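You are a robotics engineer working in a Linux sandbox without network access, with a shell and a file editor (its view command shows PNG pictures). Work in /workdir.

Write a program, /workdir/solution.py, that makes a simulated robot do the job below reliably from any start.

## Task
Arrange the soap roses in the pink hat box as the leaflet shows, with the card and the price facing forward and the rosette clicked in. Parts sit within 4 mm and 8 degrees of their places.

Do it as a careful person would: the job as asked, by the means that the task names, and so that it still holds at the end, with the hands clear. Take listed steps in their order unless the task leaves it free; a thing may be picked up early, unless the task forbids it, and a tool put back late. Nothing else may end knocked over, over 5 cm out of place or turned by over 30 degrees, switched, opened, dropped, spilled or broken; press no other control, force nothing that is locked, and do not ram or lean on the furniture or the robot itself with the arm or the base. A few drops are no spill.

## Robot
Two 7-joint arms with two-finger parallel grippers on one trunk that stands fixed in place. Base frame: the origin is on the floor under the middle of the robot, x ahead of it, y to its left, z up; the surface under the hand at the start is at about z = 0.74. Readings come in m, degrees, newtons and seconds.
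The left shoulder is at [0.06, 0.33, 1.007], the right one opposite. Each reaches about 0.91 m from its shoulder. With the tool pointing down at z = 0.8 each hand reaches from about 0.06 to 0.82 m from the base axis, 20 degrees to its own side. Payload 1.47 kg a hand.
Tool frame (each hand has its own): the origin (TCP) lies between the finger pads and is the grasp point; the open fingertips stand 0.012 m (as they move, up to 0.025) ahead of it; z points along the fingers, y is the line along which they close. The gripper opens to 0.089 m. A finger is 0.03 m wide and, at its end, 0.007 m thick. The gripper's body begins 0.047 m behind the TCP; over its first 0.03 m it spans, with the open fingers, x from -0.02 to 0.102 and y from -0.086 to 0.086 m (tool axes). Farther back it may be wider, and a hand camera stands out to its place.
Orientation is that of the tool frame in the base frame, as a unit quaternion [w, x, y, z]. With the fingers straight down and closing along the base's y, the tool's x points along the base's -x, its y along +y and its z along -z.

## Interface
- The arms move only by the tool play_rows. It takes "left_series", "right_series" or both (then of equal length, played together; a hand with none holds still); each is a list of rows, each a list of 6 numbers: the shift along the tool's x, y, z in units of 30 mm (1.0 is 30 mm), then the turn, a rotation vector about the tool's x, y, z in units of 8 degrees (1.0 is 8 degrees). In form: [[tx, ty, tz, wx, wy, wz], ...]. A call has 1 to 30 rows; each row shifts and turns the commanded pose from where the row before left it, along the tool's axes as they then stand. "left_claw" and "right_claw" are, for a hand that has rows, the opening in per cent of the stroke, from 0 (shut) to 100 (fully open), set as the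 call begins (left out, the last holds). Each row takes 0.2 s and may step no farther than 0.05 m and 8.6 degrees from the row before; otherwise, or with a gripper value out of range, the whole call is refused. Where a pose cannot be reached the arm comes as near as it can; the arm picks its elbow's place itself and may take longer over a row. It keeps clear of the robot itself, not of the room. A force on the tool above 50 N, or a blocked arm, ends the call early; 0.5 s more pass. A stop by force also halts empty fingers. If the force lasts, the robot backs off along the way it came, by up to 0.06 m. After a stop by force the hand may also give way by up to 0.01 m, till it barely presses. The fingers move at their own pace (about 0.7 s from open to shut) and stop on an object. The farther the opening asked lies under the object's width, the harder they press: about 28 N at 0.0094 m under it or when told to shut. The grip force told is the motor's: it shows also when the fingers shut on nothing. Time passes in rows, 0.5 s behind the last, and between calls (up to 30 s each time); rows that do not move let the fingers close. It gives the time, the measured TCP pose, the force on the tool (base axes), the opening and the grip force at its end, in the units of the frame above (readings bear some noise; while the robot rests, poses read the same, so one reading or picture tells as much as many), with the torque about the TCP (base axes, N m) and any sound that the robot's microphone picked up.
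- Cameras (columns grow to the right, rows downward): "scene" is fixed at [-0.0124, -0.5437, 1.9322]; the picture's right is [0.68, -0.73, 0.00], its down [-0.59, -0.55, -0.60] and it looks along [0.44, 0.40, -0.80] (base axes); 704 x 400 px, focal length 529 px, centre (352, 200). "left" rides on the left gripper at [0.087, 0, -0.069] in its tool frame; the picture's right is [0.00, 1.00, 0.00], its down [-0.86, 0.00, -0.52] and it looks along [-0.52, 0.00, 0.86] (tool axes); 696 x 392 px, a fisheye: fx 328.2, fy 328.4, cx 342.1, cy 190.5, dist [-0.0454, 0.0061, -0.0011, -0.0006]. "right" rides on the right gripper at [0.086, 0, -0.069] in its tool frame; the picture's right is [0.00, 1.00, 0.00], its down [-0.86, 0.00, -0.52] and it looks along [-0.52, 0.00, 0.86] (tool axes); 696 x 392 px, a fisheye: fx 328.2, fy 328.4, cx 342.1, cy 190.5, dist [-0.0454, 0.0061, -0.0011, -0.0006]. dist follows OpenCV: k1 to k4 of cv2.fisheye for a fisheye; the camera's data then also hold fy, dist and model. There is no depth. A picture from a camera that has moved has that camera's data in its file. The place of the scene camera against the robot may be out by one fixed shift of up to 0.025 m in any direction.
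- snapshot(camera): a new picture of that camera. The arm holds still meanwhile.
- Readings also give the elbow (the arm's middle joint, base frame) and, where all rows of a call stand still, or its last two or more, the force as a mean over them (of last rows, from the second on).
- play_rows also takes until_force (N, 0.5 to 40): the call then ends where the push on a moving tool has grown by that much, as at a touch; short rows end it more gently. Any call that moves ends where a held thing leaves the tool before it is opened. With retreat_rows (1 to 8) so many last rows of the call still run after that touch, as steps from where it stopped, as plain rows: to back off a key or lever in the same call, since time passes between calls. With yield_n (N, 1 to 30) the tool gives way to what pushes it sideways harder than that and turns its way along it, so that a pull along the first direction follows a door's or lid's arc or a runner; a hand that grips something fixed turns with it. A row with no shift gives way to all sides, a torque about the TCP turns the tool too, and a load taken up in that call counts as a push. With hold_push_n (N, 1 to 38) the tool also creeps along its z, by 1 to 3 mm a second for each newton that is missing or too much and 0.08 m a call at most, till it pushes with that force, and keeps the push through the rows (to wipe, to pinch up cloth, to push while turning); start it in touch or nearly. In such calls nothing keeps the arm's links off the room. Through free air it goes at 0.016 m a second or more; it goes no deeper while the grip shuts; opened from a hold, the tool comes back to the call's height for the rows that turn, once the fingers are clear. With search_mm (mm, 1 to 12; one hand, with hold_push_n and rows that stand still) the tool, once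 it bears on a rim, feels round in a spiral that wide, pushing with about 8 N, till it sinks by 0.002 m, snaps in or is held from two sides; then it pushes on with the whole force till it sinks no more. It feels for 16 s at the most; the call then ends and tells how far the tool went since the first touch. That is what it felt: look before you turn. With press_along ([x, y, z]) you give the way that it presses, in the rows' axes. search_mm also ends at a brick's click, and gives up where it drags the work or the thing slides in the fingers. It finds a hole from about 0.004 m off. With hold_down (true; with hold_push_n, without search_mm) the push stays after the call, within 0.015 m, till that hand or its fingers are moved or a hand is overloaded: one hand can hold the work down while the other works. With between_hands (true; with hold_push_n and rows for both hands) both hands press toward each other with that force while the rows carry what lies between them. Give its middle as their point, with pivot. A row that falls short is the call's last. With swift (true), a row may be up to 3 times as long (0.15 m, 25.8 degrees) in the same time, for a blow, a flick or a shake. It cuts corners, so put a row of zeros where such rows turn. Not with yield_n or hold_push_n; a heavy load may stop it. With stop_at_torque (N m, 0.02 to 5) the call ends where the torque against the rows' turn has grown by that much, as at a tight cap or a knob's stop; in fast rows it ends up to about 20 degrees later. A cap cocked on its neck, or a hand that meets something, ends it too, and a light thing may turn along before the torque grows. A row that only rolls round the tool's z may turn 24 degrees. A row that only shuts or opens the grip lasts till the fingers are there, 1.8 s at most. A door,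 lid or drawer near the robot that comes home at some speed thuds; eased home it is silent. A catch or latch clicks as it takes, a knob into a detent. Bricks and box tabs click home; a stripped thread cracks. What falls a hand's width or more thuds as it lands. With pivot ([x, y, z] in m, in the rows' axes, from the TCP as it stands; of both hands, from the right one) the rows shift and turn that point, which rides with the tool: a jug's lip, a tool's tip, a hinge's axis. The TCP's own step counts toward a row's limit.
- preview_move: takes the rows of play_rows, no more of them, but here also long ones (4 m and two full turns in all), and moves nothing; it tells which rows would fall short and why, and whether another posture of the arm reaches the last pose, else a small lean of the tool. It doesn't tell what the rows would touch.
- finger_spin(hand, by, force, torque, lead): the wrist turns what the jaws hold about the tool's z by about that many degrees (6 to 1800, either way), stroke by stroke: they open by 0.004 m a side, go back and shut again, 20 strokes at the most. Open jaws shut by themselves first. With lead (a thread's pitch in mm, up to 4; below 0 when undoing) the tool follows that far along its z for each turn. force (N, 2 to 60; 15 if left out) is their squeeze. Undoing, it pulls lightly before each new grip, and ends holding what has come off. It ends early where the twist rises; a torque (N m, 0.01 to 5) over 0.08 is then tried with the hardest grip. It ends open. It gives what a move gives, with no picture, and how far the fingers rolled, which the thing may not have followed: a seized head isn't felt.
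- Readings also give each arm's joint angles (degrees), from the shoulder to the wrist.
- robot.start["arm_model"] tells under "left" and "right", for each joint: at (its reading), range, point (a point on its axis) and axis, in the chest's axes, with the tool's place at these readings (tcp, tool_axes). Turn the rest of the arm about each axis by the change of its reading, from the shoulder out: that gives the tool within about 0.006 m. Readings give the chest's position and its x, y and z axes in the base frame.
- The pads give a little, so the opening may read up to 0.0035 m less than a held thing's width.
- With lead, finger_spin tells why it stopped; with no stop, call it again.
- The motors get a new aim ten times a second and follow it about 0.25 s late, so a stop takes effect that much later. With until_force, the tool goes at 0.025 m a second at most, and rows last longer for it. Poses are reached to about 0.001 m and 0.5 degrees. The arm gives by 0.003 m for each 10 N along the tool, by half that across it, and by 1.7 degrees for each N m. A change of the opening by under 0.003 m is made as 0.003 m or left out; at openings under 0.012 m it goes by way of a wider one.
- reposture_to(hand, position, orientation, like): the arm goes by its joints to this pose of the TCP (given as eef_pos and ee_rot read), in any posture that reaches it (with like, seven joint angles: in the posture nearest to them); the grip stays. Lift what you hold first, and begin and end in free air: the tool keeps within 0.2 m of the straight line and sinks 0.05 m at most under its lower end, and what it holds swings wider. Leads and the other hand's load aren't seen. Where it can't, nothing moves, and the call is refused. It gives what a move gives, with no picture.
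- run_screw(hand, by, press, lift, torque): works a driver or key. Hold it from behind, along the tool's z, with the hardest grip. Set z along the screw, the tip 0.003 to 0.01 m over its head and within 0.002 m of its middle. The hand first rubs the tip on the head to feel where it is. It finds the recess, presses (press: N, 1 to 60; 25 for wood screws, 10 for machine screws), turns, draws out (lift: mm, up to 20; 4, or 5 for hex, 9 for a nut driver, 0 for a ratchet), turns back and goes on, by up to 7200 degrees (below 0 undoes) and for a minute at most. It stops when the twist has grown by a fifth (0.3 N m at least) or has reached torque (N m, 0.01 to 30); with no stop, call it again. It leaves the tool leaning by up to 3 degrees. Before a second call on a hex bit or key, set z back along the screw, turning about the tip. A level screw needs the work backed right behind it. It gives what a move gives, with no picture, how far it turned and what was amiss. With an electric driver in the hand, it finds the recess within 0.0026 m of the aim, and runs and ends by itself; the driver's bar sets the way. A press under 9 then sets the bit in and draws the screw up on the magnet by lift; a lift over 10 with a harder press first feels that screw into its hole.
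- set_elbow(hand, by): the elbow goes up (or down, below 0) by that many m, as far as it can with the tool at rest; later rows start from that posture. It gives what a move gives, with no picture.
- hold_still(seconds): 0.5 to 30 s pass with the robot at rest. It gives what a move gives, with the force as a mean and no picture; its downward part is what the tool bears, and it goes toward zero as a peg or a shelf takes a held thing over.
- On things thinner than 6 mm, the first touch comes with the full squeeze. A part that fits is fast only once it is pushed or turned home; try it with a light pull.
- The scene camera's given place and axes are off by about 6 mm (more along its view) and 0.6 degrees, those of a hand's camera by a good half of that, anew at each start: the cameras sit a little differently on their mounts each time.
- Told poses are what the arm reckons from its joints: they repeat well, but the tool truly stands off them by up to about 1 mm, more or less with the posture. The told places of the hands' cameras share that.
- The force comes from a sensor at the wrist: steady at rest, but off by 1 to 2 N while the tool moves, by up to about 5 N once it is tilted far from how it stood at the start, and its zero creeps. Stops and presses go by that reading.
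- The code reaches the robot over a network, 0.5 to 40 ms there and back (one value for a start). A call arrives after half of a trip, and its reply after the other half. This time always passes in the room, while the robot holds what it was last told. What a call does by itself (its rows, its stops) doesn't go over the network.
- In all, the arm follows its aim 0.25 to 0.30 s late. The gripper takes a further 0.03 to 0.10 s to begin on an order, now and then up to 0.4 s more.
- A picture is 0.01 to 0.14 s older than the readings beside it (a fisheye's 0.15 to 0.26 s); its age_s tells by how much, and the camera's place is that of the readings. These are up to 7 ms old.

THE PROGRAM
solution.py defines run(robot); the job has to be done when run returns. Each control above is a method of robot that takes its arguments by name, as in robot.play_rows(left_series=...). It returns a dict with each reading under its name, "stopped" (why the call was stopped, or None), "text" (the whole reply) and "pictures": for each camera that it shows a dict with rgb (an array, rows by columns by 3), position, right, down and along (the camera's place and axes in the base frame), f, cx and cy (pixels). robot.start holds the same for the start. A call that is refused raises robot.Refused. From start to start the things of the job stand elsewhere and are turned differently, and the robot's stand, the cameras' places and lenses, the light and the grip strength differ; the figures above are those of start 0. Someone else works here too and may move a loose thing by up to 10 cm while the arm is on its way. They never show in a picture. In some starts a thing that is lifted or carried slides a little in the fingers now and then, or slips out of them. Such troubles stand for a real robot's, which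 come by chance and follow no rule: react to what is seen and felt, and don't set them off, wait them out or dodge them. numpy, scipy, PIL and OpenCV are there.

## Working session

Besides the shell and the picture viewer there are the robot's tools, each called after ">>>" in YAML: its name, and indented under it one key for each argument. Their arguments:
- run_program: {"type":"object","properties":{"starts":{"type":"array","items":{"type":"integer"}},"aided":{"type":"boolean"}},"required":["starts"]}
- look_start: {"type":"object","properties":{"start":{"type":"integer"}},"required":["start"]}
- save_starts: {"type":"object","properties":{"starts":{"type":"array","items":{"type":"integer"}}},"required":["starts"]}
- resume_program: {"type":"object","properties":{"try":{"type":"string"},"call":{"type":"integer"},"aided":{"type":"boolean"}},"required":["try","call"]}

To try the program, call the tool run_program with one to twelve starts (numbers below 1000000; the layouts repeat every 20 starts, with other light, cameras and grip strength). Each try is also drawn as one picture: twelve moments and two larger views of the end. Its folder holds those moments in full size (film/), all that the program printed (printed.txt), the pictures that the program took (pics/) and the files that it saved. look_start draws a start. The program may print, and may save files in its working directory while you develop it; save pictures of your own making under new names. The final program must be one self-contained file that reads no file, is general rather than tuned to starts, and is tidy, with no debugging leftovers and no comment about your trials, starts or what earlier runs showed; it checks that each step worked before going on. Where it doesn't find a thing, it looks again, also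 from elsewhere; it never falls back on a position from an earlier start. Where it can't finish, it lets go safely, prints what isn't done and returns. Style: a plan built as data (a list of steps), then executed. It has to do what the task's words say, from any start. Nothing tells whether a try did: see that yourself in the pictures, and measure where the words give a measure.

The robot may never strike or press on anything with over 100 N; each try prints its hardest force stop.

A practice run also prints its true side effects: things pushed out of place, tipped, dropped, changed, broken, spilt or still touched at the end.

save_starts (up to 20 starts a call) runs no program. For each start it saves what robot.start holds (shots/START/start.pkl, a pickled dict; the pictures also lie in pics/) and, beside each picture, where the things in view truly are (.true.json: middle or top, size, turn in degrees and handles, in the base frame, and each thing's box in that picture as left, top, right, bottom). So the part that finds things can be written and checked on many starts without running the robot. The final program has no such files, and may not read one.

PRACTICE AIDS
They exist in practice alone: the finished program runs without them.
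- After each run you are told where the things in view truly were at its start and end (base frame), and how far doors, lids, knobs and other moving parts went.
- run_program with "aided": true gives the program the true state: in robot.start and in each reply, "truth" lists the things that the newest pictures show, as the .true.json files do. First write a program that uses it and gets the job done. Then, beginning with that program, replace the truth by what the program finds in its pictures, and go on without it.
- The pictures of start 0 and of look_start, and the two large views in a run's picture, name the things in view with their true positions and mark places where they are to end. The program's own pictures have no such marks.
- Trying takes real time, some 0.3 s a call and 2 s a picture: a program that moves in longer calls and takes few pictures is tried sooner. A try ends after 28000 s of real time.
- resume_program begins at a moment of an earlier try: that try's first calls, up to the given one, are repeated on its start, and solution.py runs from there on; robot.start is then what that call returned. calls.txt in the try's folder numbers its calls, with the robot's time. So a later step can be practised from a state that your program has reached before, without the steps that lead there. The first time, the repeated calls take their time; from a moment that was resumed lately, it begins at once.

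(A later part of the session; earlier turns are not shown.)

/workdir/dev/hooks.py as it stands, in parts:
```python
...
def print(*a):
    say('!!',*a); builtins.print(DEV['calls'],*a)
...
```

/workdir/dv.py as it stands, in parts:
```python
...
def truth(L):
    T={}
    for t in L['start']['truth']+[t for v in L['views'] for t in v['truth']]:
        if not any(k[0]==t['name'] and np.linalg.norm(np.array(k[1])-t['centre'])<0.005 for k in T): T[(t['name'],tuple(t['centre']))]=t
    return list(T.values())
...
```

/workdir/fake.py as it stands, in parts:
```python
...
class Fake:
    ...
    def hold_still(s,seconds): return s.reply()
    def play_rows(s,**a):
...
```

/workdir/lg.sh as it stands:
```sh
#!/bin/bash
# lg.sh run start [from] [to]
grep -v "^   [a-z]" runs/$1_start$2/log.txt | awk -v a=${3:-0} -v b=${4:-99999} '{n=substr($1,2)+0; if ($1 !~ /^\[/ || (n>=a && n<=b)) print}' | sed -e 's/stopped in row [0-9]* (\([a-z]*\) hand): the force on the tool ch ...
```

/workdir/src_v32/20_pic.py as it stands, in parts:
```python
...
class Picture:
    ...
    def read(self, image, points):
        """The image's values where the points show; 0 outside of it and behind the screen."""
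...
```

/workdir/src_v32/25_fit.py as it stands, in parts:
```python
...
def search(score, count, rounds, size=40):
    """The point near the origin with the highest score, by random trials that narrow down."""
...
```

```bash
cd /workdir; ./lg.sh 032 107 120 245 | cut -c1-230 | head -70
```

```text
[121 157s 254r] box (30, 0) [-0.1 0.1 -0.1] -0.10
[121 157s 255r] shows riser 2 True [0.6162 0.0452 0.838 ]
[121 157s 255r] PLAN rosette [ 0.1048 -0.0397] (([ 0.5484, -0.1446, 0.7816]), 'lying', 'right', 'post', 0.026, (2.6))
[135 176s 271r] fit fit_0135_1.jpg satin at [ 0.5504 -0.1433 0.7825] moved [-0.3 0. -0.1] [0.2 1.2 0.2] match [[0.72, 0.96, 0.92], [0.95, 0.96, 0.96]] true-est pink hat box [ 60.6 188.3 -1.5]
[138 181s 274r] claw right 0.0 0.0066
[152 199s 294r] fit fit_0152_2.jpg satin at [ 0.4486 -0.0795 0.9373] moved [ 2.5 -1.8 -0. ] [-0. 2.2 -0.5] match [[0.65, 0.85], [0.9, 0.91]] true-est red soap rose [ -20.6 144.5 -178.3]
[155 204s 300r] claw left 0.024 0.0318
[176 233s 329r] box (5, 0) [-0.4 0.7 -0.2] 0.07
[176 233s 329r] box (4, 0) [0.5 0.7 0.9] 0.26
[176 233s 329r] box (3, 0) [ 0.4 -0.2 1.2] 0.88
[176 233s 329r] fit fit_0176_3.jpg satin at [0.5081 0.0836 0.8938] moved [ 2. 2.1 -1.9] [ 0.7 -3.5 -3.1] match [[0.93, 0.56], [0.91, 0.62]] true-est green foam riser [109.9 -38.6 -54.8]
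[178 240s 336r] slide left 6 to [0.4845 0.0824 0.8498] short 0.5 ang 0.4
[179 241s 338r] slide left 5.0 to [0.4845 0.0824 0.8448] short 0.5 ang 0.4
[179 241s 338r] feel True f [0. 0.1 0. ] h 2.3
[187 249s 344r] box (2, 12) [-7.2 4.1 0.4] -0.08
[187 249s 345r] box (14, 0) [-0. 0.3 -0.2] 0.00
[187 249s 345r] TRACK True [0.6221 0.0541 0.8101] 171.1
[187 249s 345r] fit fit_0187_4.jpg satin at [0.5222 0.1065 0.825 ] moved [ 2.1 -3.4 -2.9] [ -3.1 -5.3 -58.3] match [[0.65, 0.68], [0.92, 0.89]] true-est green foam riser [102.8 -53.5 14. ]
[187 249s 345r] shows rosette 2 True [0.5222 0.1065 0.825 ]
[193 254s 350r] box (24, 0) [ 0.3 -0.2 0. ] -0.22
[193 254s 351r] fit fit_0193_5.jpg satin at [0.5227 0.1057 0.8288] moved [ 1.9 -4.4 -6.6] [ -1.5 -6.4 -56.5] match [[0.88, 0.89], [0.96, 0.91]] true-est green foam riser [102.3 -52.7 10.2]
[193 254s 351r] shows rosette 2 False [0.5227 0.1057 0.8288]
[199 258s 355r] box (26, 0) [-0.1 0. -0.3] 0.03
[199 258s 355r] fit fit_0199_6.jpg satin at [0.5229 0.106 0.8307] moved [ 1.6 -4.1 -8.8] [ 0.3 -5.8 -55.6] match [[0.91, 0.91], [0.96, 0.96]] true-est green foam riser [102.1 -53. 8.3]
[199 258s 355r] shows rosette 2 False [0.5229 0.106 0.8307]
[199 258s 355r] !! rosette clicked in: the rosette is not in its place
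[239 298s 392r] box (28, 1) [ 0.1 -0.1 -0.1] -0.28
[239 298s 392r] TRACK True [0.6232 0.0527 0.8082] 170.7
[239 298s 408r] STOCK 
[239 298s 408r] wall 0.6400000000000001
[239 298s 409r] PLAN rosette [ 0.1048 -0.0397] None
[239 298s 409r] !! rosette in its socket: no hand can bring it there
```

```bash
cd /workdir; cat tr.py; python - <<'E'
import json
last=None
for l in open('runs/032_start107/truth.txt'):
    c,t,T=json.loads(l)
    if 150<c<260:
        b=[x for x in T if x['name']=='pink hat box']
        if b: print(c,t,b[0]['centre'],[v for k,v in b[0].items() if 'turn' in k or 'yaw' in k], [ (x['name'],x['centre'],x.get('yaw_deg')) for x in T if 'rosette' in x['name']])
E
ls runs/032_start107/ | head -30; ls runs/032_start107/pics | wc -l;  sed -n 170,185p runs/032_start107/calls.txt | cut -c1-200
python - <<'E'
import cv2,numpy as np
ims=[cv2.imread(f'/workdir/runs/032_start107/{n}.jpg') for n in ('fit_0152_2','fit_0176_3','fit_0187_4','fit_0199_6')]
h=max(i.shape[0] for i in ims)
cv2.imwrite('/workdir/v/a.png',np.hstack([np.pad(i,((0,h-i.shape[0]),(0,6),(0,0))) for i in ims]))
E
```

```text
import json,sys,glob,collections,numpy as np
def T(run): return [json.loads(l) for l in open(f'runs/{run}/truth.txt')]
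if __name__=='__main__':
    for f in sorted(glob.glob('runs/02[01]_*')):
        L=T(f[5:]); h=collections.defaultdict(list)
        for n,t,tr in L:
            for k in tr:
                if 'rose' in k['name'] and k.get('tilt',0)<20 and k['centre'][2]<.87:
                    key=(round(k['centre'][2],3),); h[key].append((k.get('tilt',0),round(k['centre'][0],2),round(k['centre'][1],2)))
        print(f[5:],{k[0]:dict(collections.Counter(x[0] for x in set(v))) for k,v in sorted(h.items()) if len(v)>8})
151 198.7 [0.611, 0.045, 0.781] [-89.0] []
152 198.7 [0.611, 0.045, 0.781] [-89.0] []
153 199.6 [0.611, 0.045, 0.781] [-89.0] []
154 202.3 [0.611, 0.045, 0.781] [-89.0] []
155 204.0 [0.611, 0.045, 0.781] [-89.0] []
156 204.9 [0.611, 0.045, 0.781] [-89.0] []
157 206.1 [0.611, 0.045, 0.781] [-89.0] []
158 208.2 [0.611, 0.045, 0.781] [-89.0] []
159 209.4 [0.611, 0.045, 0.781] [-89.0] []
160 211.3 [0.611, 0.045, 0.781] [-89.0] []
161 213.3 [0.611, 0.045, 0.781] [-89.0] []
162 215.2 [0.611, 0.045, 0.781] [-89.0] []
163 217.6 [0.611, 0.045, 0.781] [-89.0] []
164 219.3 [0.611, 0.045, 0.781] [-89.0] []
165 220.3 [0.611, 0.045, 0.781] [-89.0] []
166 220.3 [0.611, 0.045, 0.781] [-89.0] []
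167 223.0 [0.611, 0.045, 0.781] [-89.0] []
168 224.8 [0.611, 0.045, 0.781] [-89.0] []
169 226.5 [0.611, 0.045, 0.781] [-89.0] []
170 227.5 [0.611, 0.045, 0.781] [-89.0] []
171 227.5 [0.611, 0.045, 0.781] [-89.0] []
172 229.0 [0.611, 0.045, 0.781] [-89.0] []
173 230.7 [0.611, 0.045, 0.781] [-89.0] []
174 232.3 [0.611, 0.045, 0.781] [-89.0] []
175 233.3 [0.611, 0.045, 0.781] [-89.0] []
176 233.3 [0.611, 0.045, 0.781] [-89.0] []
177 236.1 [0.611, 0.045, 0.781] [-89.0] []
178 239.7 [0.611, 0.045, 0.781] [-89.0] []
179 241.4 [0.611, 0.045, 0.781] [-89.0] []
180 242.3 [0.618, 0.054, 0.781] [-99.0] []
181 243.5 [0.618, 0.054, 0.781] [-99.0] []
182 244.8 [0.618, 0.054, 0.781] [-99.0] []
183 245.8 [0.618, 0.054, 0.781] [-99.0] []
184 245.8 [0.618, 0.054, 0.781] [-99.0] []
185 247.6 [0.618, 0.054, 0.781] [-99.0] []
186 248.6 [0.618, 0.054, 0.781] [-99.0] []
187 248.6 [0.618, 0.054, 0.781] [-99.0] []
188 250.6 [0.618, 0.054, 0.781] [-99.0] []
189 251.6 [0.618, 0.054, 0.781] [-99.0] []
190 251.6 [0.618, 0.054, 0.781] [-99.0] []
191 253.2 [0.618, 0.054, 0.781] [-99.0] []
192 254.2 [0.618, 0.054, 0.781] [-99.0] []
193 254.2 [0.618, 0.054, 0.781] [-99.0] []
194 255.7 [0.618, 0.054, 0.781] [-99.0] []
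195 256.7 [0.618, 0.054, 0.781] [-99.0] []
196 256.7 [0.618, 0.054, 0.781] [-99.0] []
197 257.5 [0.618, 0.054, 0.781] [-99.0] []
198 258.5 [0.618, 0.054, 0.781] [-99.0] []
199 258.5 [0.618, 0.054, 0.781] [-99.0] []
200 260.0 [0.618, 0.054, 0.781] [-99.0] []
201 262.8 [0.618, 0.054, 0.781] [-99.0] []
202 265.4 [0.618, 0.054, 0.781] [-99.0] []
203 266.4 [0.618, 0.054, 0.781] [-99.0] []
204 266.4 [0.618, 0.054, 0.781] [-99.0] []
205 267.8 [0.618, 0.054, 0.781] [-99.0] []
206 268.8 [0.618, 0.054, 0.781] [-99.0] []
207 268.8 [0.618, 0.054, 0.781] [-99.0] []
208 270.3 [0.618, 0.054, 0.781] [-99.0] []
209 271.3 [0.618, 0.054, 0.781] [-99.0] []
210 271.3 [0.618, 0.054, 0.781] [-99.0] []
211 273.7 [0.618, 0.054, 0.781] [-99.0] []
212 274.7 [0.618, 0.054, 0.781] [-99.0] []
213 274.7 [0.618, 0.054, 0.781] [-99.0] []
214 277.1 [0.618, 0.054, 0.781] [-99.0] []
215 278.1 [0.618, 0.054, 0.781] [-99.0] []
216 278.1 [0.618, 0.054, 0.781] [-99.0] []
217 279.3 [0.618, 0.054, 0.781] [-99.0] []
218 280.3 [0.618, 0.054, 0.781] [-99.0] []
219 280.3 [0.618, 0.054, 0.781] [-99.0] []
220 281.3 [0.618, 0.054, 0.781] [-99.0] []
221 283.4 [0.618, 0.054, 0.781] [-99.0] []
222 284.8 [0.618, 0.054, 0.781] [-99.0] []
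223 285.8 [0.618, 0.054, 0.781] [-99.0] []
224 285.8 [0.618, 0.054, 0.781] [-99.0] []
225 287.2 [0.618, 0.054, 0.781] [-99.0] []
226 288.2 [0.618, 0.054, 0.781] [-99.0] []
227 288.2 [0.618, 0.054, 0.781] [-99.0] []
228 289.7 [0.618, 0.054, 0.781] [-99.0] []
229 290.7 [0.618, 0.054, 0.781] [-99.0] []
230 290.7 [0.618, 0.054, 0.781] [-99.0] []
231 292.2 [0.618, 0.054, 0.781] [-99.0] []
232 293.3 [0.618, 0.054, 0.781] [-99.0] []
233 293.3 [0.618, 0.054, 0.781] [-99.0] []
234 294.8 [0.618, 0.054, 0.781] [-99.0] []
235 295.8 [0.618, 0.054, 0.781] [-99.0] []
236 295.8 [0.618, 0.054, 0.781] [-99.0] []
237 297.1 [0.618, 0.054, 0.781] [-99.0] []
238 298.1 [0.618, 0.054, 0.781] [-99.0] []
239 298.1 [0.618, 0.054, 0.781] [-99.0] []
240 317.8 [0.618, 0.054, 0.781] [-99.0] []
241 319.1 [0.618, 0.054, 0.781] [-99.0] []
242 320.1 [0.618, 0.054, 0.781] [-99.0] []
243 320.1 [0.618, 0.054, 0.781] [-99.0] []
244 321.5 [0.618, 0.054, 0.781] [-99.0] []
245 322.5 [0.618, 0.054, 0.781] [-99.0] []
246 322.5 [0.618, 0.054, 0.781] [-99.0] []
247 324.0 [0.618, 0.054, 0.781] [-99.0] []
248 325.0 [0.618, 0.054, 0.781] [-99.0] []
249 325.0 [0.618, 0.054, 0.781] [-99.0] []
250 326.6 [0.618, 0.054, 0.781] [-99.0] []
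251 327.6 [0.618, 0.054, 0.781] [-99.0] []
252 327.6 [0.618, 0.054, 0.781] [-99.0] []
253 329.2 [0.618, 0.054, 0.781] [-99.0] []
254 330.2 [0.618, 0.054, 0.781] [-99.0] []
255 330.2 [0.618, 0.054, 0.781] [-99.0] []
256 331.5 [0.618, 0.054, 0.781] [-99.0] []
257 332.5 [0.618, 0.054, 0.781] [-99.0] []
258 332.5 [0.618, 0.054, 0.781] [-99.0] []
259 334.6 [0.618, 0.054, 0.781] [-99.0] []
audit.jpg
calls.txt
film
film.png
fit_0135_1.jpg
fit_0135_1.pkl
fit_0152_2.jpg
fit_0152_2.pkl
fit_0176_3.jpg
fit_0176_3.pkl
fit_0187_4.jpg
fit_0187_4.pkl
fit_0193_5.jpg
fit_0193_5.pkl
fit_0199_6.jpg
fit_0199_6.pkl
fit_0365_7.jpg
fit_0365_7.pkl
fit_0684_8.jpg
fit_0684_8.pkl
fit_0704_9.jpg
fit_0704_9.pkl
fit_0722_10.jpg
fit_0722_10.pkl
fit_0728_11.jpg
fit_0728_11.pkl
fit_1182_12.jpg
fit_1182_12.pkl
fit_1200_13.jpg
fit_1200_13.pkl
866
170 227.5 s hold_still
171 227.5 s snapshot
172 229.0 s reposture_to
173 230.7 s reposture_to
174 232.3 s reposture_to
175 233.3 s hold_still
176 233.3 s snapshot
177 236.1 s play_rows
178 239.7 s play_rows
179 241.4 s play_rows
180 242.3 s play_rows
181 243.5 s play_rows
182 244.8 s reposture_to
183 245.8 s hold_still
184 245.8 s snapshot
185 247.6 s reposture_to
```

View /workdir/v/a.png

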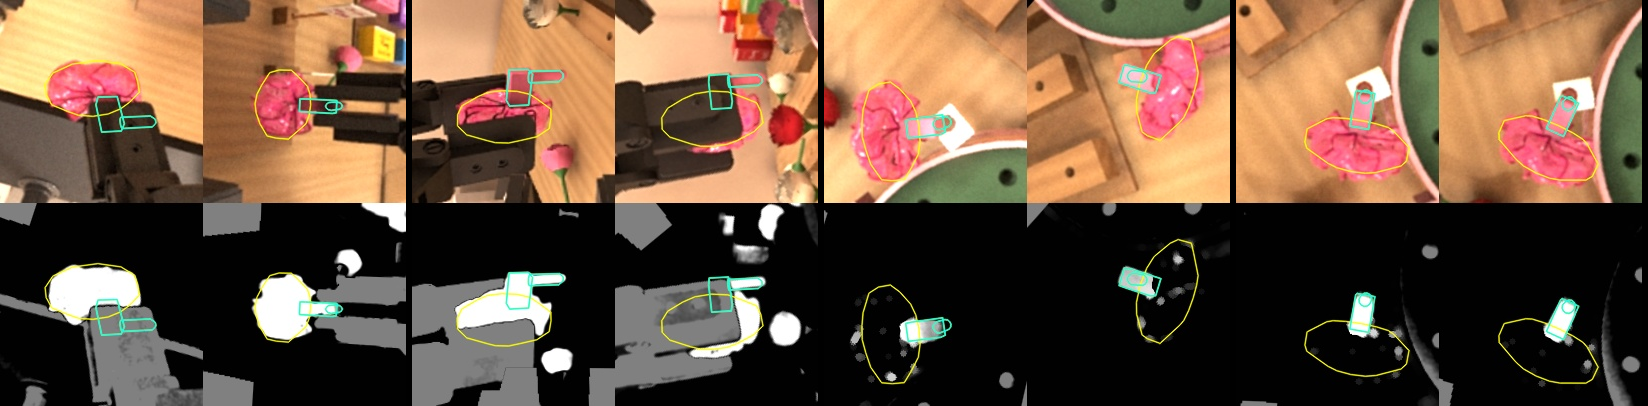

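```bash
cd /workdir; for d in runs/031_* runs/032_*; do echo -n "$d: "; python - "$d" <<'E'
import sys,re,json
d=sys.argv[1]; L=open(d+'/log.txt').read().split('\n')
i=next((k for k,l in enumerate(L) if 'shows rosette' in l),None)
if i:
    f=[l for l in L[:i] if 'fit fit' in l and 'satin' in l]
    g=lambda l: re.sub(r'\s+',' ',re.search(r'moved (.*?) match',l).group(1))
    w=[l for l in L[:i] if 'claw' in l and '0.024' in l]
    fe=[l for l in L[:i] if 'feel True' in l][-1]; c=int(fe[1:].split()[0])
    try:
        T={json.loads(l)[0]:json.loads(l)[2] for l in open(d+'/truth.txt')}
        b=lambda c:[(x['centre'][:2],[v for k,v in x.items() if 'turn' in k or 'yaw' in k]) for x in T[c] if x['name']=='pink hat box']
        bb=(b(c-3),b(c),b(c+1))
    except Exception as e: bb=''
    print(w[-1].split()[-1],'held',g(f[-2]),'| seated',g(f[-1]),bb)
else: print()
E
done 2>&1 | cut -c1-260
```

```text
runs/031_start102: 0.032 held [ 1.9 -2.2 -1.3] [-1. -1. 6.1] | seated [-0.7 -0.1 -3.7] [-3.1 -6.6 -6.7] 
runs/031_start86: 0.032 held [-0.7 1.1 0.3] [-0.4 -0.4 -1.2] | seated [-0.3 0.3 -2.5] [-1.7 -3. -4.4] 
runs/031_start90: 0.0315 held [-0. -0.2 0.6] [-0. -0.3 -0.6] | seated [-0.9 -0.3 -3.8] [-1.5 -5.3 -6.3] 
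runs/031_start92: 0.032 held [ 0.5 1.2 -0.4] [ 0.3 0.4 -1.4] | seated [-0.1 -0.2 -2.1] [-1.9 -1.4 -4.5] 
runs/031_start95: 0.0319 held [-1.8 0.1 -5.6] [-0. -8.1 -1.3] | seated [-0.8 -0.3 -3.3] [-2.2 -4.4 3.6] 
runs/031_start98: 0.0324 held [-1.1 -1.5 -1.1] [ 0.1 -2.7 1.6] | seated [-1. -0.3 -3.5] [-2.6 -5.5 -7.6] 
runs/032_start103: 0.0324 held [ 0.9 -0.8 -2.4] [ 0.2 -3.3 0.9] | seated [-1.2 0.2 -3.7] [-2.7 -4.7 -4.6] ([([0.631, 0.04], [-79.0])], [([0.631, 0.04], [-79.0])], [([0.63, 0.039], [-79.0])])
runs/032_start104: 0.0319 held [-1.2 -2.5 -3. ] [-0.3 -7.1 4.6] | seated [-1. -0.1 -3.1] [-2.5 -5.8 -8.5] ([([0.581, 0.042], [-86.0])], [([0.58, 0.043], [-87.0])], [([0.58, 0.043], [-87.0])])
runs/032_start105: 0.0317 held [1.3 0.3 1. ] [ 0.2 -4.1 -0.1] | seated [ 1.1 -1. -4.6] [-2.7 -4.2 -6.4] ([([0.575, -0.019], [-91.0])], [([0.573, -0.019], [-91.0])], [([0.573, -0.019], [-91.0])])
runs/032_start106: 0.032 held [1.9 1.3 3.2] [-0.5 4.2 -0.4] | seated [-0.2 -0.1 -2.4] [-1.9 -2.8 -7.1] ([([0.393, -0.005], [-90.0])], [([0.392, -0.004], [-90.0])], [([0.392, -0.004], [-90.0])])
runs/032_start107: 0.0318 held [ 2. 2.1 -1.9] [ 0.7 -3.5 -3.1] | seated [ 2.1 -3.4 -2.9] [ -3.1 -5.3 -58.3] ([([0.611, 0.045], [-89.0])], [([0.611, 0.045], [-89.0])], [([0.618, 0.054], [-99.0])])
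runs/032_start108: 0.0325 held [ 1.4 -1. -2.1] [ 0.1 -3.9 2.8] | seated [ 0.4 -1. -4.6] [-4.1 -5.7 -2. ] ([([0.602, 0.047], [-97.0])], [([0.601, 0.047], [-97.0])], [([0.601, 0.047], [-97.0])])
runs/032_start109: 0.0319 held [-2.7 0.2 -0. ] [ 0.4 -1.7 1.4] | seated [ 1.7 -0.6 -5.5] [-3.8 -6.5 -2.7] ([([0.593, -0.02], [-85.0])], [([0.591, -0.02], [-85.0])], [([0.591, -0.02], [-85.0])])
runs/032_start110: 0.032 held [-1.4 -0.4 -4.3] [ 0.2 -4.9 -0. ] | seated [-0.8 -0.3 -3.7] [-1.5 -6. -1.7] ([([0.615, 0.015], [-86.0])], [([0.615, 0.015], [-86.0])], [([0.615, 0.015], [-86.0])])
runs/032_start111: 0.0318 held [-3.6 -0.5 -2.7] [ 0.1 -8.4 0.5] | seated [-0.8 -0.3 -3. ] [-2.2 -5.1 -2.7] ([([0.622, 0.045], [-93.0])], [([0.621, 0.045], [-93.0])], [([0.621, 0.045], [-93.0])])
runs/032_start112: 0.0323 held [-0.1 -0.4 -2.8] [-0.1 -3.4 2.1] | seated [-0.3 0.1 -2.7] [-1.5 -3.6 -7.4] ([([0.6, 0.076], [-90.0])], [([0.6, 0.076], [-90.0])], [([0.6, 0.076], [-90.0])])
```

```bash
cd /workdir; cat > solution.py <<'E'
import numpy as np
def run(robot):
    def box(r): return [(t['centre'],[v for k,v in t.items() if 'turn' in k or 'yaw' in k]) for t in r.get('truth') or [] if t['name']=='pink hat box']
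    r=robot.hold_still(seconds=0.5); robot.snapshot(camera='left')
    print(r['left_grip_width'],r['left_grasp_force'],r['left_wrist_force'],r['left_moment'],r['left_eef_pos'],r['left_ee_rot'],box(r))
    for w in (.030,.036,.042,.048,.058):
        r=robot.play_rows(left_series=[[0]*6],left_claw=100*w/.089)
        s=robot.snapshot(camera='left')
        print(w,r['left_grip_width'],r['left_grasp_force'],r['left_wrist_force'],r['left_moment'],box(r))
E
```

```text
(no output)
```

>>> resume_program:
  try: "032_start107"
  call: 179
  aided: true

```text
start 107: the program ran to its end; ended at 247 s after 12 calls; force stops 0; side effects: none; picture: runs/033_start107/film.png
truly, at the start (base frame, m): pink hat box middle [0.611, 0.045, 0.781], turned -89.0 degrees; green foam riser middle [0.436, -0.13, 0.777], turned -92.0 degrees; pink soap rose middle [0.742, -0.35, 0.759], turned -75.0 degrees; cream soap rose middle [0.494, 0.263, 0.789], turned -90.0 degrees; pink soap rose middle [0.693, 0.263, 0.789], turned -90.0 degrees; cream soap rose middle [0.303, 0.069, 0.759], turned 93.0 degrees; pink soap rose middle [0.302, 0.212, 0.759], turned 150.0 degrees; cream soap rose middle [0.698, 0.472, 0.759], turned 61.0 degrees; pink soap rose middle [0.783, 0.286, 0.759], turned -173.0 degrees; cream soap rose middle [0.627, 0.196, 0.789], turned -90.0 degrees; pink soap rose middle [0.496, -0.368, 0.759], turned 43.0 degrees; cream soap rose middle [0.576, 0.421, 0.759], turned -148.0 degrees; red soap rose middle [0.561, 0.264, 0.789], turned -90.0 degrees; red soap rose middle [0.479, 0.408, 0.759], turned 93.0 degrees; red soap rose middle [0.428, 0.065, 0.759], turned 36.0 degrees; red soap rose middle [0.756, 0.375, 0.759], turned 147.0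 degrees
truly, at the end (base frame, m): pink hat box middle [0.611, 0.045, 0.781], turned -89.0 degrees; green foam riser middle [0.618, 0.045, 0.839], turned -89.0 degrees; pink soap rose middle [0.742, -0.35, 0.759], turned -75.0 degrees; cream soap rose middle [0.494, 0.263, 0.789], turned -90.0 degrees; pink soap rose middle [0.693, 0.263, 0.789], turned -90.0 degrees; cream soap rose middle [0.303, 0.069, 0.759], turned 93.0 degrees; pink soap rose middle [0.302, 0.212, 0.759], turned 150.0 degrees; cream soap rose middle [0.698, 0.472, 0.759], turned 61.0 degrees; pink soap rose middle [0.783, 0.286, 0.759], turned -173.0 degrees; cream soap rose middle [0.627, 0.196, 0.789], turned -90.0 degrees; pink soap rose middle [0.496, -0.368, 0.759], turned 43.0 degrees; cream soap rose middle [0.576, 0.421, 0.759], turned -148.0 degrees; red soap rose middle [0.561, 0.264, 0.789], turned -90.0 degrees; red soap rose middle [0.479, 0.408, 0.759], turned 93.0 degrees; red soap rose middle [0.428, 0.065, 0.759], turned 36.0 degrees; red soap rose middle [0.756, 0.375, 0.759], turned 147.0 degrees
0.05 24.9 [0.1, 0.0, 0.0] [0.0, 0.01, 0.01] [0.4846, 0.0819, 0.8458] [-0.005, 0.998, -0.016, 0.053] [([0.611, 0.045, 0.781], [-89.0])]
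0.03 0.05 25.1 [0.1, 0.2, 0.0] [-0.03, 0.01, 0.0] [([0.611, 0.045, 0.781], [-89.0])]
0.036 0.05 24.9 [0.1, 0.0, 0.0] [-0.01, 0.0, 0.01] [([0.611, 0.045, 0.781], [-89.0])]
0.042 0.05 24.8 [0.2, 0.0, 0.0] [-0.01, 0.02, 0.0] [([0.611, 0.045, 0.781], [-89.0])]
0.048 0.05 4.1 [0.1, 0.0, 0.1] [-0.01, 0.02, 0.0] [([0.611, 0.045, 0.781], [-89.0])]
0.058 0.0577 0.0 [0.1, 0.1, 0.0] [-0.01, 0.0, 0.0] [([0.611, 0.045, 0.781], [-89.0])]
```

```bash
cd /workdir; ls runs/033_start107/pics | head -20; ls runs/032_start107/pics | grep png | sed -n 25,50p; python - <<'E'
import cv2,numpy as np,glob
f=sorted(glob.glob('runs/033_start107/pics/*left.png'))
ims=[cv2.imread(p)[130:392,200:490] for p in f]
cv2.imwrite('v/a.png',np.hstack(ims))
E
```

```text
212_left.json
212_left.png
214_left.json
214_left.png
216_left.json
216_left.png
218_left.json
218_left.png
220_left.json
220_left.png
222_left.json
222_left.png
1008_left.png
1012_left.png
1015_left.png
1018_left.png
1021_left.png
1024_left.png
1027_left.png
102_left.png
1031_right.png
1034_right.png
1037_right.png
1040_right.png
1044_right.png
1047_right.png
1052_left.png
1055_left.png
1059_left.png
1067_right.png
1071_right.png
1074_right.png
1077_right.png
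107_left.png
1083_left.png
1088_left.png
1091_left.png
1094_left.png
```

View /workdir/v/a.png

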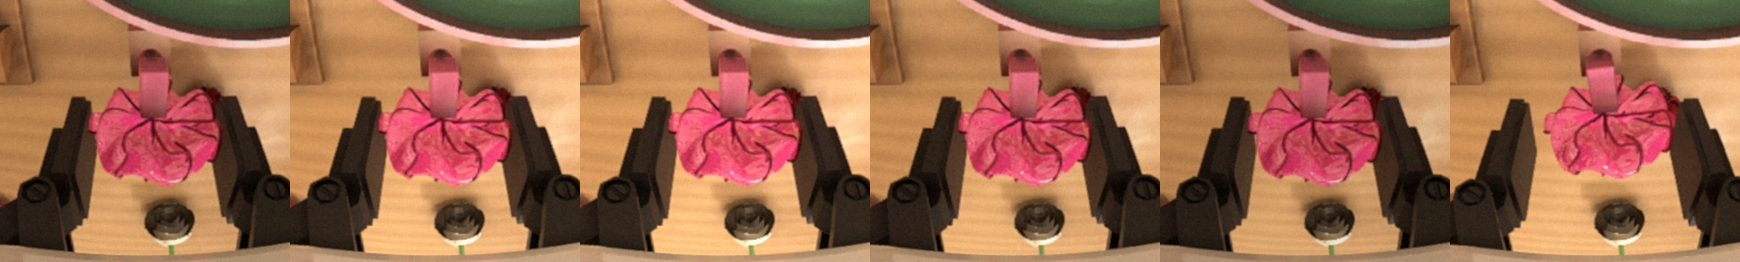

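```bash
cd /workdir; python - <<'E'
import cv2,numpy as np,glob,os
f=sorted(glob.glob('runs/032_start107/pics/*.png'),key=lambda p:int(os.path.basename(p).split('_')[0]))
g=[p for p in f if 170<=int(os.path.basename(p).split('_')[0])<=215]
print([os.path.basename(p) for p in g])
ims=[cv2.imread(p)[40:392,150:540] for p in g[-5:]]
cv2.imwrite('v/a.png',np.hstack(ims))
E
```

```text
['172_left.png', '178_left.png', '194_right.png', '200_right.png', '205_left.png', '214_left.png']
```

View /workdir/v/a.png

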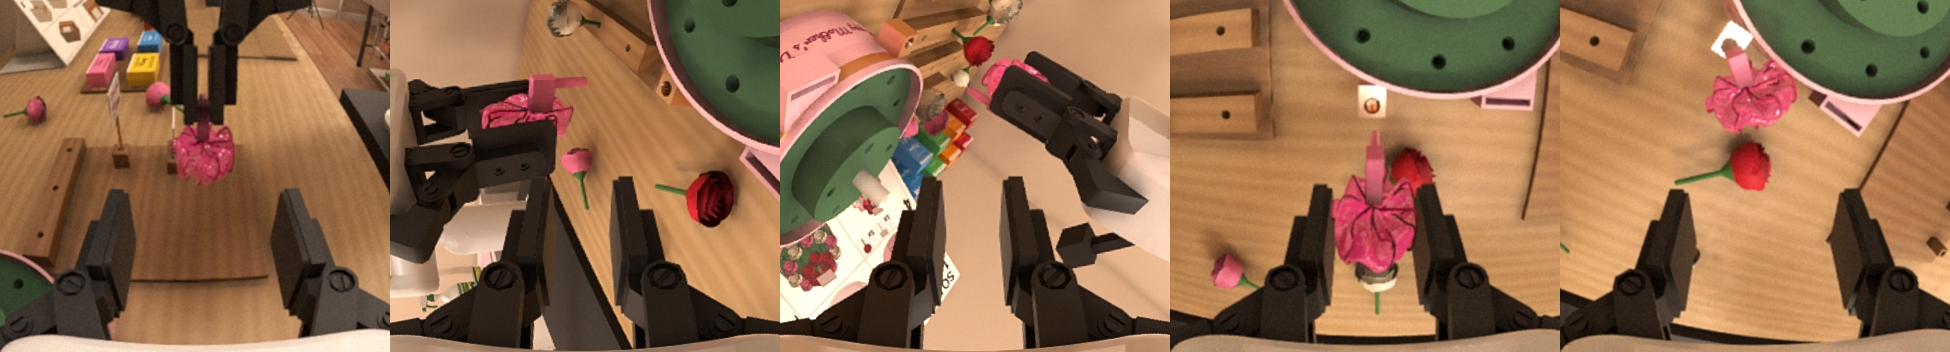

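```bash
cd /workdir; cat > solution.py <<'E'
import numpy as np
def run(robot):
    def box(r): return [(t['centre'],[v for k,v in t.items() if 'turn' in k or 'yaw' in k]) for t in r.get('truth') or [] if t['name']=='pink hat box']
    for w in (.058,):
        r=robot.play_rows(left_series=[[0]*6],left_claw=100*w/.089)
        s=robot.snapshot(camera='left')
        print(w,r['left_grip_width'],r['left_grasp_force'],r['left_wrist_force'],r['left_moment'],box(r))
E
```

```text
(no output)
```

>>> resume_program:
  try: "032_start107"
  call: 179
  aided: true

```text
start 107: the program ran to its end; ended at 242 s after 2 calls; force stops 0; side effects: none; picture: runs/034_start107/film.png
truly, at the start (base frame, m): pink hat box middle [0.611, 0.045, 0.781], turned -89.0 degrees; green foam riser middle [0.436, -0.13, 0.777], turned -92.0 degrees; pink soap rose middle [0.742, -0.35, 0.759], turned -75.0 degrees; cream soap rose middle [0.494, 0.263, 0.789], turned -90.0 degrees; pink soap rose middle [0.693, 0.263, 0.789], turned -90.0 degrees; cream soap rose middle [0.303, 0.069, 0.759], turned 93.0 degrees; pink soap rose middle [0.302, 0.212, 0.759], turned 150.0 degrees; cream soap rose middle [0.698, 0.472, 0.759], turned 61.0 degrees; pink soap rose middle [0.783, 0.286, 0.759], turned -173.0 degrees; cream soap rose middle [0.627, 0.196, 0.789], turned -90.0 degrees; pink soap rose middle [0.496, -0.368, 0.759], turned 43.0 degrees; cream soap rose middle [0.576, 0.421, 0.759], turned -148.0 degrees; red soap rose middle [0.561, 0.264, 0.789], turned -90.0 degrees; red soap rose middle [0.479, 0.408, 0.759], turned 93.0 degrees; red soap rose middle [0.428, 0.065, 0.759], turned 36.0 degrees; red soap rose middle [0.756, 0.375, 0.759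], turned 147.0 degrees
truly, at the end (base frame, m): pink hat box middle [0.618, 0.054, 0.781], turned -99.0 degrees; green foam riser middle [0.625, 0.053, 0.839], turned -103.0 degrees; pink soap rose middle [0.742, -0.35, 0.759], turned -75.0 degrees; cream soap rose middle [0.494, 0.263, 0.789], turned -90.0 degrees; pink soap rose middle [0.693, 0.263, 0.789], turned -90.0 degrees; cream soap rose middle [0.303, 0.069, 0.759], turned 93.0 degrees; pink soap rose middle [0.302, 0.212, 0.759], turned 150.0 degrees; cream soap rose middle [0.698, 0.472, 0.759], turned 61.0 degrees; pink soap rose middle [0.783, 0.286, 0.759], turned -173.0 degrees; cream soap rose middle [0.627, 0.196, 0.789], turned -90.0 degrees; pink soap rose middle [0.496, -0.368, 0.759], turned 43.0 degrees; cream soap rose middle [0.576, 0.421, 0.759], turned -148.0 degrees; red soap rose middle [0.561, 0.264, 0.789], turned -90.0 degrees; red soap rose middle [0.479, 0.408, 0.759], turned 93.0 degrees; red soap rose middle [0.428, 0.065, 0.759], turned 36.0 degrees; red soap rose middle [0.756, 0.375, 0.759], turned 147.0 degrees
0.058 0.0581 0.0 [0.3, -0.2, 0.2] [0.02, 0.05, 0.01] [([0.618, 0.054, 0.781], [-99.0])]
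```

```bash
cd /workdir; cat > solution.py <<'E'
import numpy as np
def run(robot):
    def box(r): return [(t['centre'],[v for k,v in t.items() if 'turn' in k or 'yaw' in k]) for t in r.get('truth') or [] if t['name']=='pink hat box']
    for w in (.046,.058,):
        r=robot.play_rows(left_series=[[0]*6],left_claw=100*w/.089)
        s=robot.snapshot(camera='left')
        print(w,r['left_grip_width'],r['left_grasp_force'],r['left_wrist_force'],r['left_moment'],box(r))
E
```

```text
(no output)
```

>>> resume_program:
  try: "032_start107"
  call: 179
  aided: true

```text
start 107: the program ran to its end; ended at 243 s after 4 calls; force stops 0; side effects: none; picture: runs/035_start107/film.png
truly, at the start (base frame, m): pink hat box middle [0.611, 0.045, 0.781], turned -89.0 degrees; green foam riser middle [0.436, -0.13, 0.777], turned -92.0 degrees; pink soap rose middle [0.742, -0.35, 0.759], turned -75.0 degrees; cream soap rose middle [0.494, 0.263, 0.789], turned -90.0 degrees; pink soap rose middle [0.693, 0.263, 0.789], turned -90.0 degrees; cream soap rose middle [0.303, 0.069, 0.759], turned 93.0 degrees; pink soap rose middle [0.302, 0.212, 0.759], turned 150.0 degrees; cream soap rose middle [0.698, 0.472, 0.759], turned 61.0 degrees; pink soap rose middle [0.783, 0.286, 0.759], turned -173.0 degrees; cream soap rose middle [0.627, 0.196, 0.789], turned -90.0 degrees; pink soap rose middle [0.496, -0.368, 0.759], turned 43.0 degrees; cream soap rose middle [0.576, 0.421, 0.759], turned -148.0 degrees; red soap rose middle [0.561, 0.264, 0.789], turned -90.0 degrees; red soap rose middle [0.479, 0.408, 0.759], turned 93.0 degrees; red soap rose middle [0.428, 0.065, 0.759], turned 36.0 degrees; red soap rose middle [0.756, 0.375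, 0.759], turned 147.0 degrees
truly, at the end (base frame, m): pink hat box middle [0.611, 0.045, 0.781], turned -89.0 degrees; green foam riser middle [0.618, 0.045, 0.839], turned -89.0 degrees; pink soap rose middle [0.742, -0.35, 0.759], turned -75.0 degrees; cream soap rose middle [0.494, 0.263, 0.789], turned -90.0 degrees; pink soap rose middle [0.693, 0.263, 0.789], turned -90.0 degrees; cream soap rose middle [0.303, 0.069, 0.759], turned 93.0 degrees; pink soap rose middle [0.302, 0.212, 0.759], turned 150.0 degrees; cream soap rose middle [0.698, 0.472, 0.759], turned 61.0 degrees; pink soap rose middle [0.783, 0.286, 0.759], turned -173.0 degrees; cream soap rose middle [0.627, 0.196, 0.789], turned -90.0 degrees; pink soap rose middle [0.496, -0.368, 0.759], turned 43.0 degrees; cream soap rose middle [0.576, 0.421, 0.759], turned -148.0 degrees; red soap rose middle [0.561, 0.264, 0.789], turned -90.0 degrees; red soap rose middle [0.479, 0.408, 0.759], turned 93.0 degrees; red soap rose middle [0.428, 0.065, 0.759], turned 36.0 degrees; red soap rose middle [0.756, 0.375, 0.759], turned 147.0 degrees
0.046 0.0504 10.8 [0.1, 0.0, 0.0] [-0.01, 0.01, 0.0] [([0.611, 0.045, 0.781], [-89.0])]
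0.058 0.0584 0.1 [0.1, 0.1, 0.1] [-0.01, 0.0, 0.0] [([0.611, 0.045, 0.781], [-89.0])]
```

```bash
cd /workdir; ./lg.sh 032 107 660 730 | cut -c1-230 | head -40;  ./lg.sh 032 111 1060 1180 | cut -c1-230 | head -30; ./lg.sh 032 105 215 300 | cut -c1-230 | head -30
```

```text
[671 922s 1141r] box (28, 1) [ 0.1 -0.1 -0.1] -0.26
[671 922s 1141r] TRACK True [0.6233 0.0527 0.8082] 170.7
[671 922s 1162r] STOCK 
[671 922s 1163r] wall 0.6400000000000001
[671 922s 1163r] PLAN price [0.1 0.0467] (([ 0.475 , -0.2375, 0.805 ]), 'up', 'left', 'faces', 0.016, (0.8))
[684 958s 1189r] fit fit_0684_8.jpg white at [ 0.4775 -0.243 0.8048] moved [-2.5 -5.5 0.2] [ 0.4 -2.4 -1.6] match [[0.79, 0.94, 0.88]] true-est pink soap rose [ 18.5 -125. -45.8]
[687 964s 1194r] claw left 0.0 0.0018
[704 988s 1226r] box (13, 0) [-1.2 0.9 1.6] 0.11
[704 988s 1227r] box (5, 0) [ 1. -0.3 0.5] 0.12
[704 988s 1227r] box (5, 0) [ 1. -0.5 0.5] 0.06
[704 988s 1227r] fit fit_0704_9.jpg white at [0.5102 0.0225 0.925 ] moved [ 7.2 -0.6 -6. ] [-0.8 1.2 -0.2] match [[0.88, 0.88]] true-est green foam riser [114.8 30.5 -86. ]
[706 996s 1242r] slide left 6 to [0.5234 0.0228 0.8783] short 5.6 ang 0.3
[707 998s 1245r] feel False f [ 0.6 -0.1 0. ] h 28.4
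[709 1003s 1253r] slide left 6 to [0.526 0.0228 0.8783] short 5.2 ang 0.7
[710 1004s 1255r] feel False f [ 0.2 -0.2 0.4] h 28.7
[712 1009s 1262r] slide left 6 to [0.5208 0.0228 0.8783] short 1.3 ang 0.3
[713 1012s 1269r] slide left 5.0 to [0.5208 0.0228 0.8663] short 4.2 ang 0.5
[713 1012s 1269r] feel True f [-1.3 1.9 11.2] h 1.6
[715 1015s 1274r] slide left None to [0.5208 0.0228 0.9263] short 2.5 ang 0.4
[722 1023s 1284r] box (15, 0) [1.6 0.1 0.4] -0.23
[722 1023s 1284r] fit fit_0722_10.jpg white at [0.5017 0.0282 0.8472] moved [16.2 1.6 4.1] [ 1.6 -21.3 -0.9] match [[0.06, 0.02]] true-est green foam riser [124.3 25.8 -8.2]
[722 1023s 1284r] shows price 2 False [0.5175 0.024 0.8513]
[728 1028s 1289r] box (16, 0) [ 0.2 0.1 -0.2] -0.01
[728 1028s 1289r] fit fit_0728_11.jpg white at [0.4985 0.0271 0.8465] moved [19.4 -0.2 4.6] [ 0.2 -26.3 -0.4] match [[0.15, 0.05]] true-est green foam riser [127.5 26.9 -7.5]
[728 1028s 1289r] shows price 2 False [0.5176 0.0241 0.851 ]
[728 1028s 1289r] !! price in its pocket: the price is not in its place
[1063 1552s 1763r] box (2, 0) [ 0.6 0.8 -0.2] -1.20
[1063 1552s 1763r] fit fit_1063_67.jpg red at [0.5711 0.0907 0.8609] moved [ 0.6 -0.3 -0.1] [-0. 0. -0.] match [[0.99]] true-est green foam riser [ 38.9 -9.7 -21.9]
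[1063 1552s 1764r] PLAN card [0. 0.] (([ 0.625, -0.285, 0.845]), 'up', 'right', 'faces', 0.016, (1.3))
[1076 1568s 1776r] fit fit_1076_68.jpg white at [ 0.6266 -0.2842 0.8435] moved [-1.6 0.8 1.5] [-1.8 -1.8 -0.2] match [[0.82, 0.8, 0.95]] true-est cream soap rose [-10.6 285.2 -16.5]
[1079 1572s 1779r] claw right 0.0 0.0019
[1081 1575s 1784r] stop: reposture_to the held thing left the tool; the comman thud, thud [-1.7, 1.9, -0.5] [-2.6, 5.9, 0.0]
[1081 1575s 1784r] !! card in the tube: the card slipped out of the fingers
[1121 1615s 1831r] box (4, 0) [ 0.3 -1. -0.7] -0.00
[1121 1615s 1831r] TRACK True [0.611 0.08 0.8092] 166.1
[1121 1615s 1833r] STOCK 
[1158 1663s 1886r] STOCK 
[1158 1663s 1886r] wall 0.6380000000000001
[1158 1663s 1887r] PLAN card [0. 0.] (([0.585, 0.29 , 0.845]), 'up', 'left', 'faces', 0.016, (0.7))
[1172 1683s 1907r] fit fit_1172_69.jpg white at [0.5374 0.3511 0.8501] moved [47.6 61.1 -5.1] [ -2.9 4.8 -19. ] match [[0.0, 0.05, 0.05]] true-est pink soap rose [ 66.6 -194.1 -23.1]
[1172 1683s 1907r] !! card in the tube: the card is not where it was expected
[219 292s 358r] box (10, 0) [-0.8 -0.2 0.3] 0.10
[219 292s 358r] fit fit_0219_6.jpg satin at [0.477 0.0229 0.8235] moved [-1.2 0.1 -1.7] [-0.8 -3.7 -2.1] match [[0.72, 0.74], [0.95, 0.94]] true-est green foam riser [103. -41.9 15.5]
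[219 292s 358r] shows rosette 2 True [0.477 0.0229 0.8235]
[219 292s 358r] PLAN price [0.1 0.0467] (([ 0.56 , -0.33 , 0.805]), 'up', 'right', 'faces', 0.016, (0.7))
[231 303s 368r] fit fit_0231_7.jpg white at [ 0.5615 -0.3293 0.8041] moved [-1.5 0.7 0.9] [ 0.1 -3. 0.2] match [[0.83, 0.95, 0.88]] true-est hat box price card [ 0.5 -0.7 -21.1]
[234 308s 371r] claw right 0.0 0.0016
[235 309s 372r] stop: play_rows the held thing left the tool; the comman None [0.6, 0.2, 0.4] [0.2, -0.4, -0.1]
[235 309s 372r] !! price in its pocket: the price slipped out of the fingers
[275 348s 408r] box (38, 0) [ 0.1 0.1 -0.1] 0.00
[275 348s 408r] TRACK True [ 0.5803 -0.0195 0.8093] 178.7
[275 348s 430r] STOCK 
[275 348s 430r] wall 0.5900000000000001
[275 348s 431r] PLAN price [0.1 0.0467] (([ 0.56 , -0.33 , 0.805]), 'up', 'right', 'faces', 0.016, (4.7))
[287 377s 452r] fit fit_0287_8.jpg white at [ 0.5607 -0.3293 0.804 ] moved [-0.7 0.7 1. ] [-0.1 -4.5 -0.1] match [[0.84, 0.95, 0.89]] true-est pink soap rose [206.3 52.3 -45. ]
[290 381s 455r] claw right 0.0 0.0016
```

```bash
cd /workdir; python - <<'E'
import cv2,numpy as np,glob,re
ims=[cv2.imread(f'/workdir/runs/032_start107/{n}.jpg') for n in ('fit_0684_8','fit_0704_9')]
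h=max(i.shape[0] for i in ims)
cv2.imwrite('/workdir/v/a.png',np.hstack([np.pad(i,((0,h-i.shape[0]),(0,6),(0,0))) for i in ims]))
E
for d in runs/031_* runs/032_*; do echo -n "${d:5}: "; grep -E "fit fit.* white|feel|shows price" $d/log.txt | sed '/shows price/q' | awk '/white/{n++} n>=2' | sed -E 's/.*moved (.*) match (.*\]\]).*/\1 \2/; s/.*feel (True|False) f (.*) h (.*)/\1 \3/; s/.*shows.*//' | tr -s ' ' | tr '\n' '|'; echo; done
```

```text
031_start102: [ 0. 0.5 -1. ] [-0.5 -0.4 -0. ] [[0.91, 0.91]]|True 1.1|[-3. -0.1 -2.2] [ 0. 0. -0.] [[0.97, 0.94]]||
031_start86: [ 1.2 0.3 -1. ] [ 0.6 -0.4 0.1] [[0.93, 0.93]]|True 1.1|[-3.2 -0.3 -2. ] [0. 0. 0.] [[0.98, 0.99]]||
031_start90: [ 1.6 -1.2 -0.6] [-1.3 -1.3 -0. ] [[0.92, 0.92]]|True 0.6|[-3.4 0.4 -2.7] [ 0. 0. -0.] [[0.93, 0.91]]||
031_start92: [ 2.2 0.7 -1.3] [ 0.4 -0.3 0.4] [[0.96, 0.88]]|True 1.6|[-0.5 0.1 -0.3] [ 0. 0. -0.] [[0.98, 0.98]]||
031_start95: [ 1.9 0. -3.1] [ 0.1 -0. -0.1] [[0.92, 0.92]]|True 2.7|[-1.8 -0.3 -1.9] [0. 0. 0.] [[0.91, 0.91]]||
031_start98: [ 0.5 0.4 -1.1] [-0.2 -0.6 -0.2] [[0.91, 0.9]]|True 1.2|[ 0.1 -0.3 -0.6] [0. 0. 0.] [[0.98, 0.94]]||
032_start103: [-0.1 0.7 -2.5] [-1.1 -0.6 0.1] [[0.91, 0.9]]|True 2.7|[-3.6 -0.6 0.5] [-0.3 5.2 0.3] [[0.98, 0.96]]||
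032_start104: [ 0.3 2.4 -3.3] [ 1. 0.6 -0. ] [[0.95, 0.91]]|True 2.9|[-1.5 0.9 0.6] [0.8 2.9 0.9] [[0.97, 0.96]]||
032_start105: [-0.7 0.7 1. ] [-0.1 -4.5 -0.1] [[0.84, 0.95, 0.89]]|[ 0.1 -0.2 -1.5] [ 0.5 -0.1 -0.2] [[0.88, 0.89]]|False 28.5|False 27.2|False 26.9|False 27.2|False 26.3|True -2.8|[0.7 0.5 1.2] [ 0.5 0.7 -0.2] [[0.92, 0.93]]||
032_start106: 
032_start107: [ 7.2 -0.6 -6. ] [-0.8 1.2 -0.2] [[0.88, 0.88]]|False 28.4|False 28.7|True 1.6|[16.2 1.6 4.1] [ 1.6 -21.3 -0.9] [[0.06, 0.02]]||
032_start108: [ 1.6 0.7 -1.1] [-0.5 -0.4 -0.2] [[0.93, 0.94]]|True 1.5|[-2.6 -0.3 -0.2] [-0.3 4.6 0.2] [[0.97, 0.96]]||
032_start109: [-1.1 0.4 0.4] [-0.2 0.1 -0.2] [[0.9, 0.91]]|True 0.1|[-0.2 -0.5 0.8] [-0.8 1.6 0.3] [[0.93, 0.92]]||
032_start110: [ 1. 0.4 -3.6] [-0.8 0.4 -0. ] [[0.91, 0.91]]|True 3.7|[-1.1 -0.6 0.7] [-0.5 2.7 -0.3] [[0.94, 0.92]]||
032_start111: [ 0.1 0.8 -2.2] [ 0.3 0.2 -0. ] [[0.95, 0.94]]|True 1.0|[-2.4 0.2 2. ] [ 0.2 4.4 -0.6] [[0.91, 0.91]]||
032_start112: [ 0.4 0.4 -1.6] [0.2 0.3 0. ] [[0.96, 0.91]]|True 2.1|[-1.1 -0.7 0.6] [-0.6 2.4 0.5] [[0.97, 0.96]]||
```

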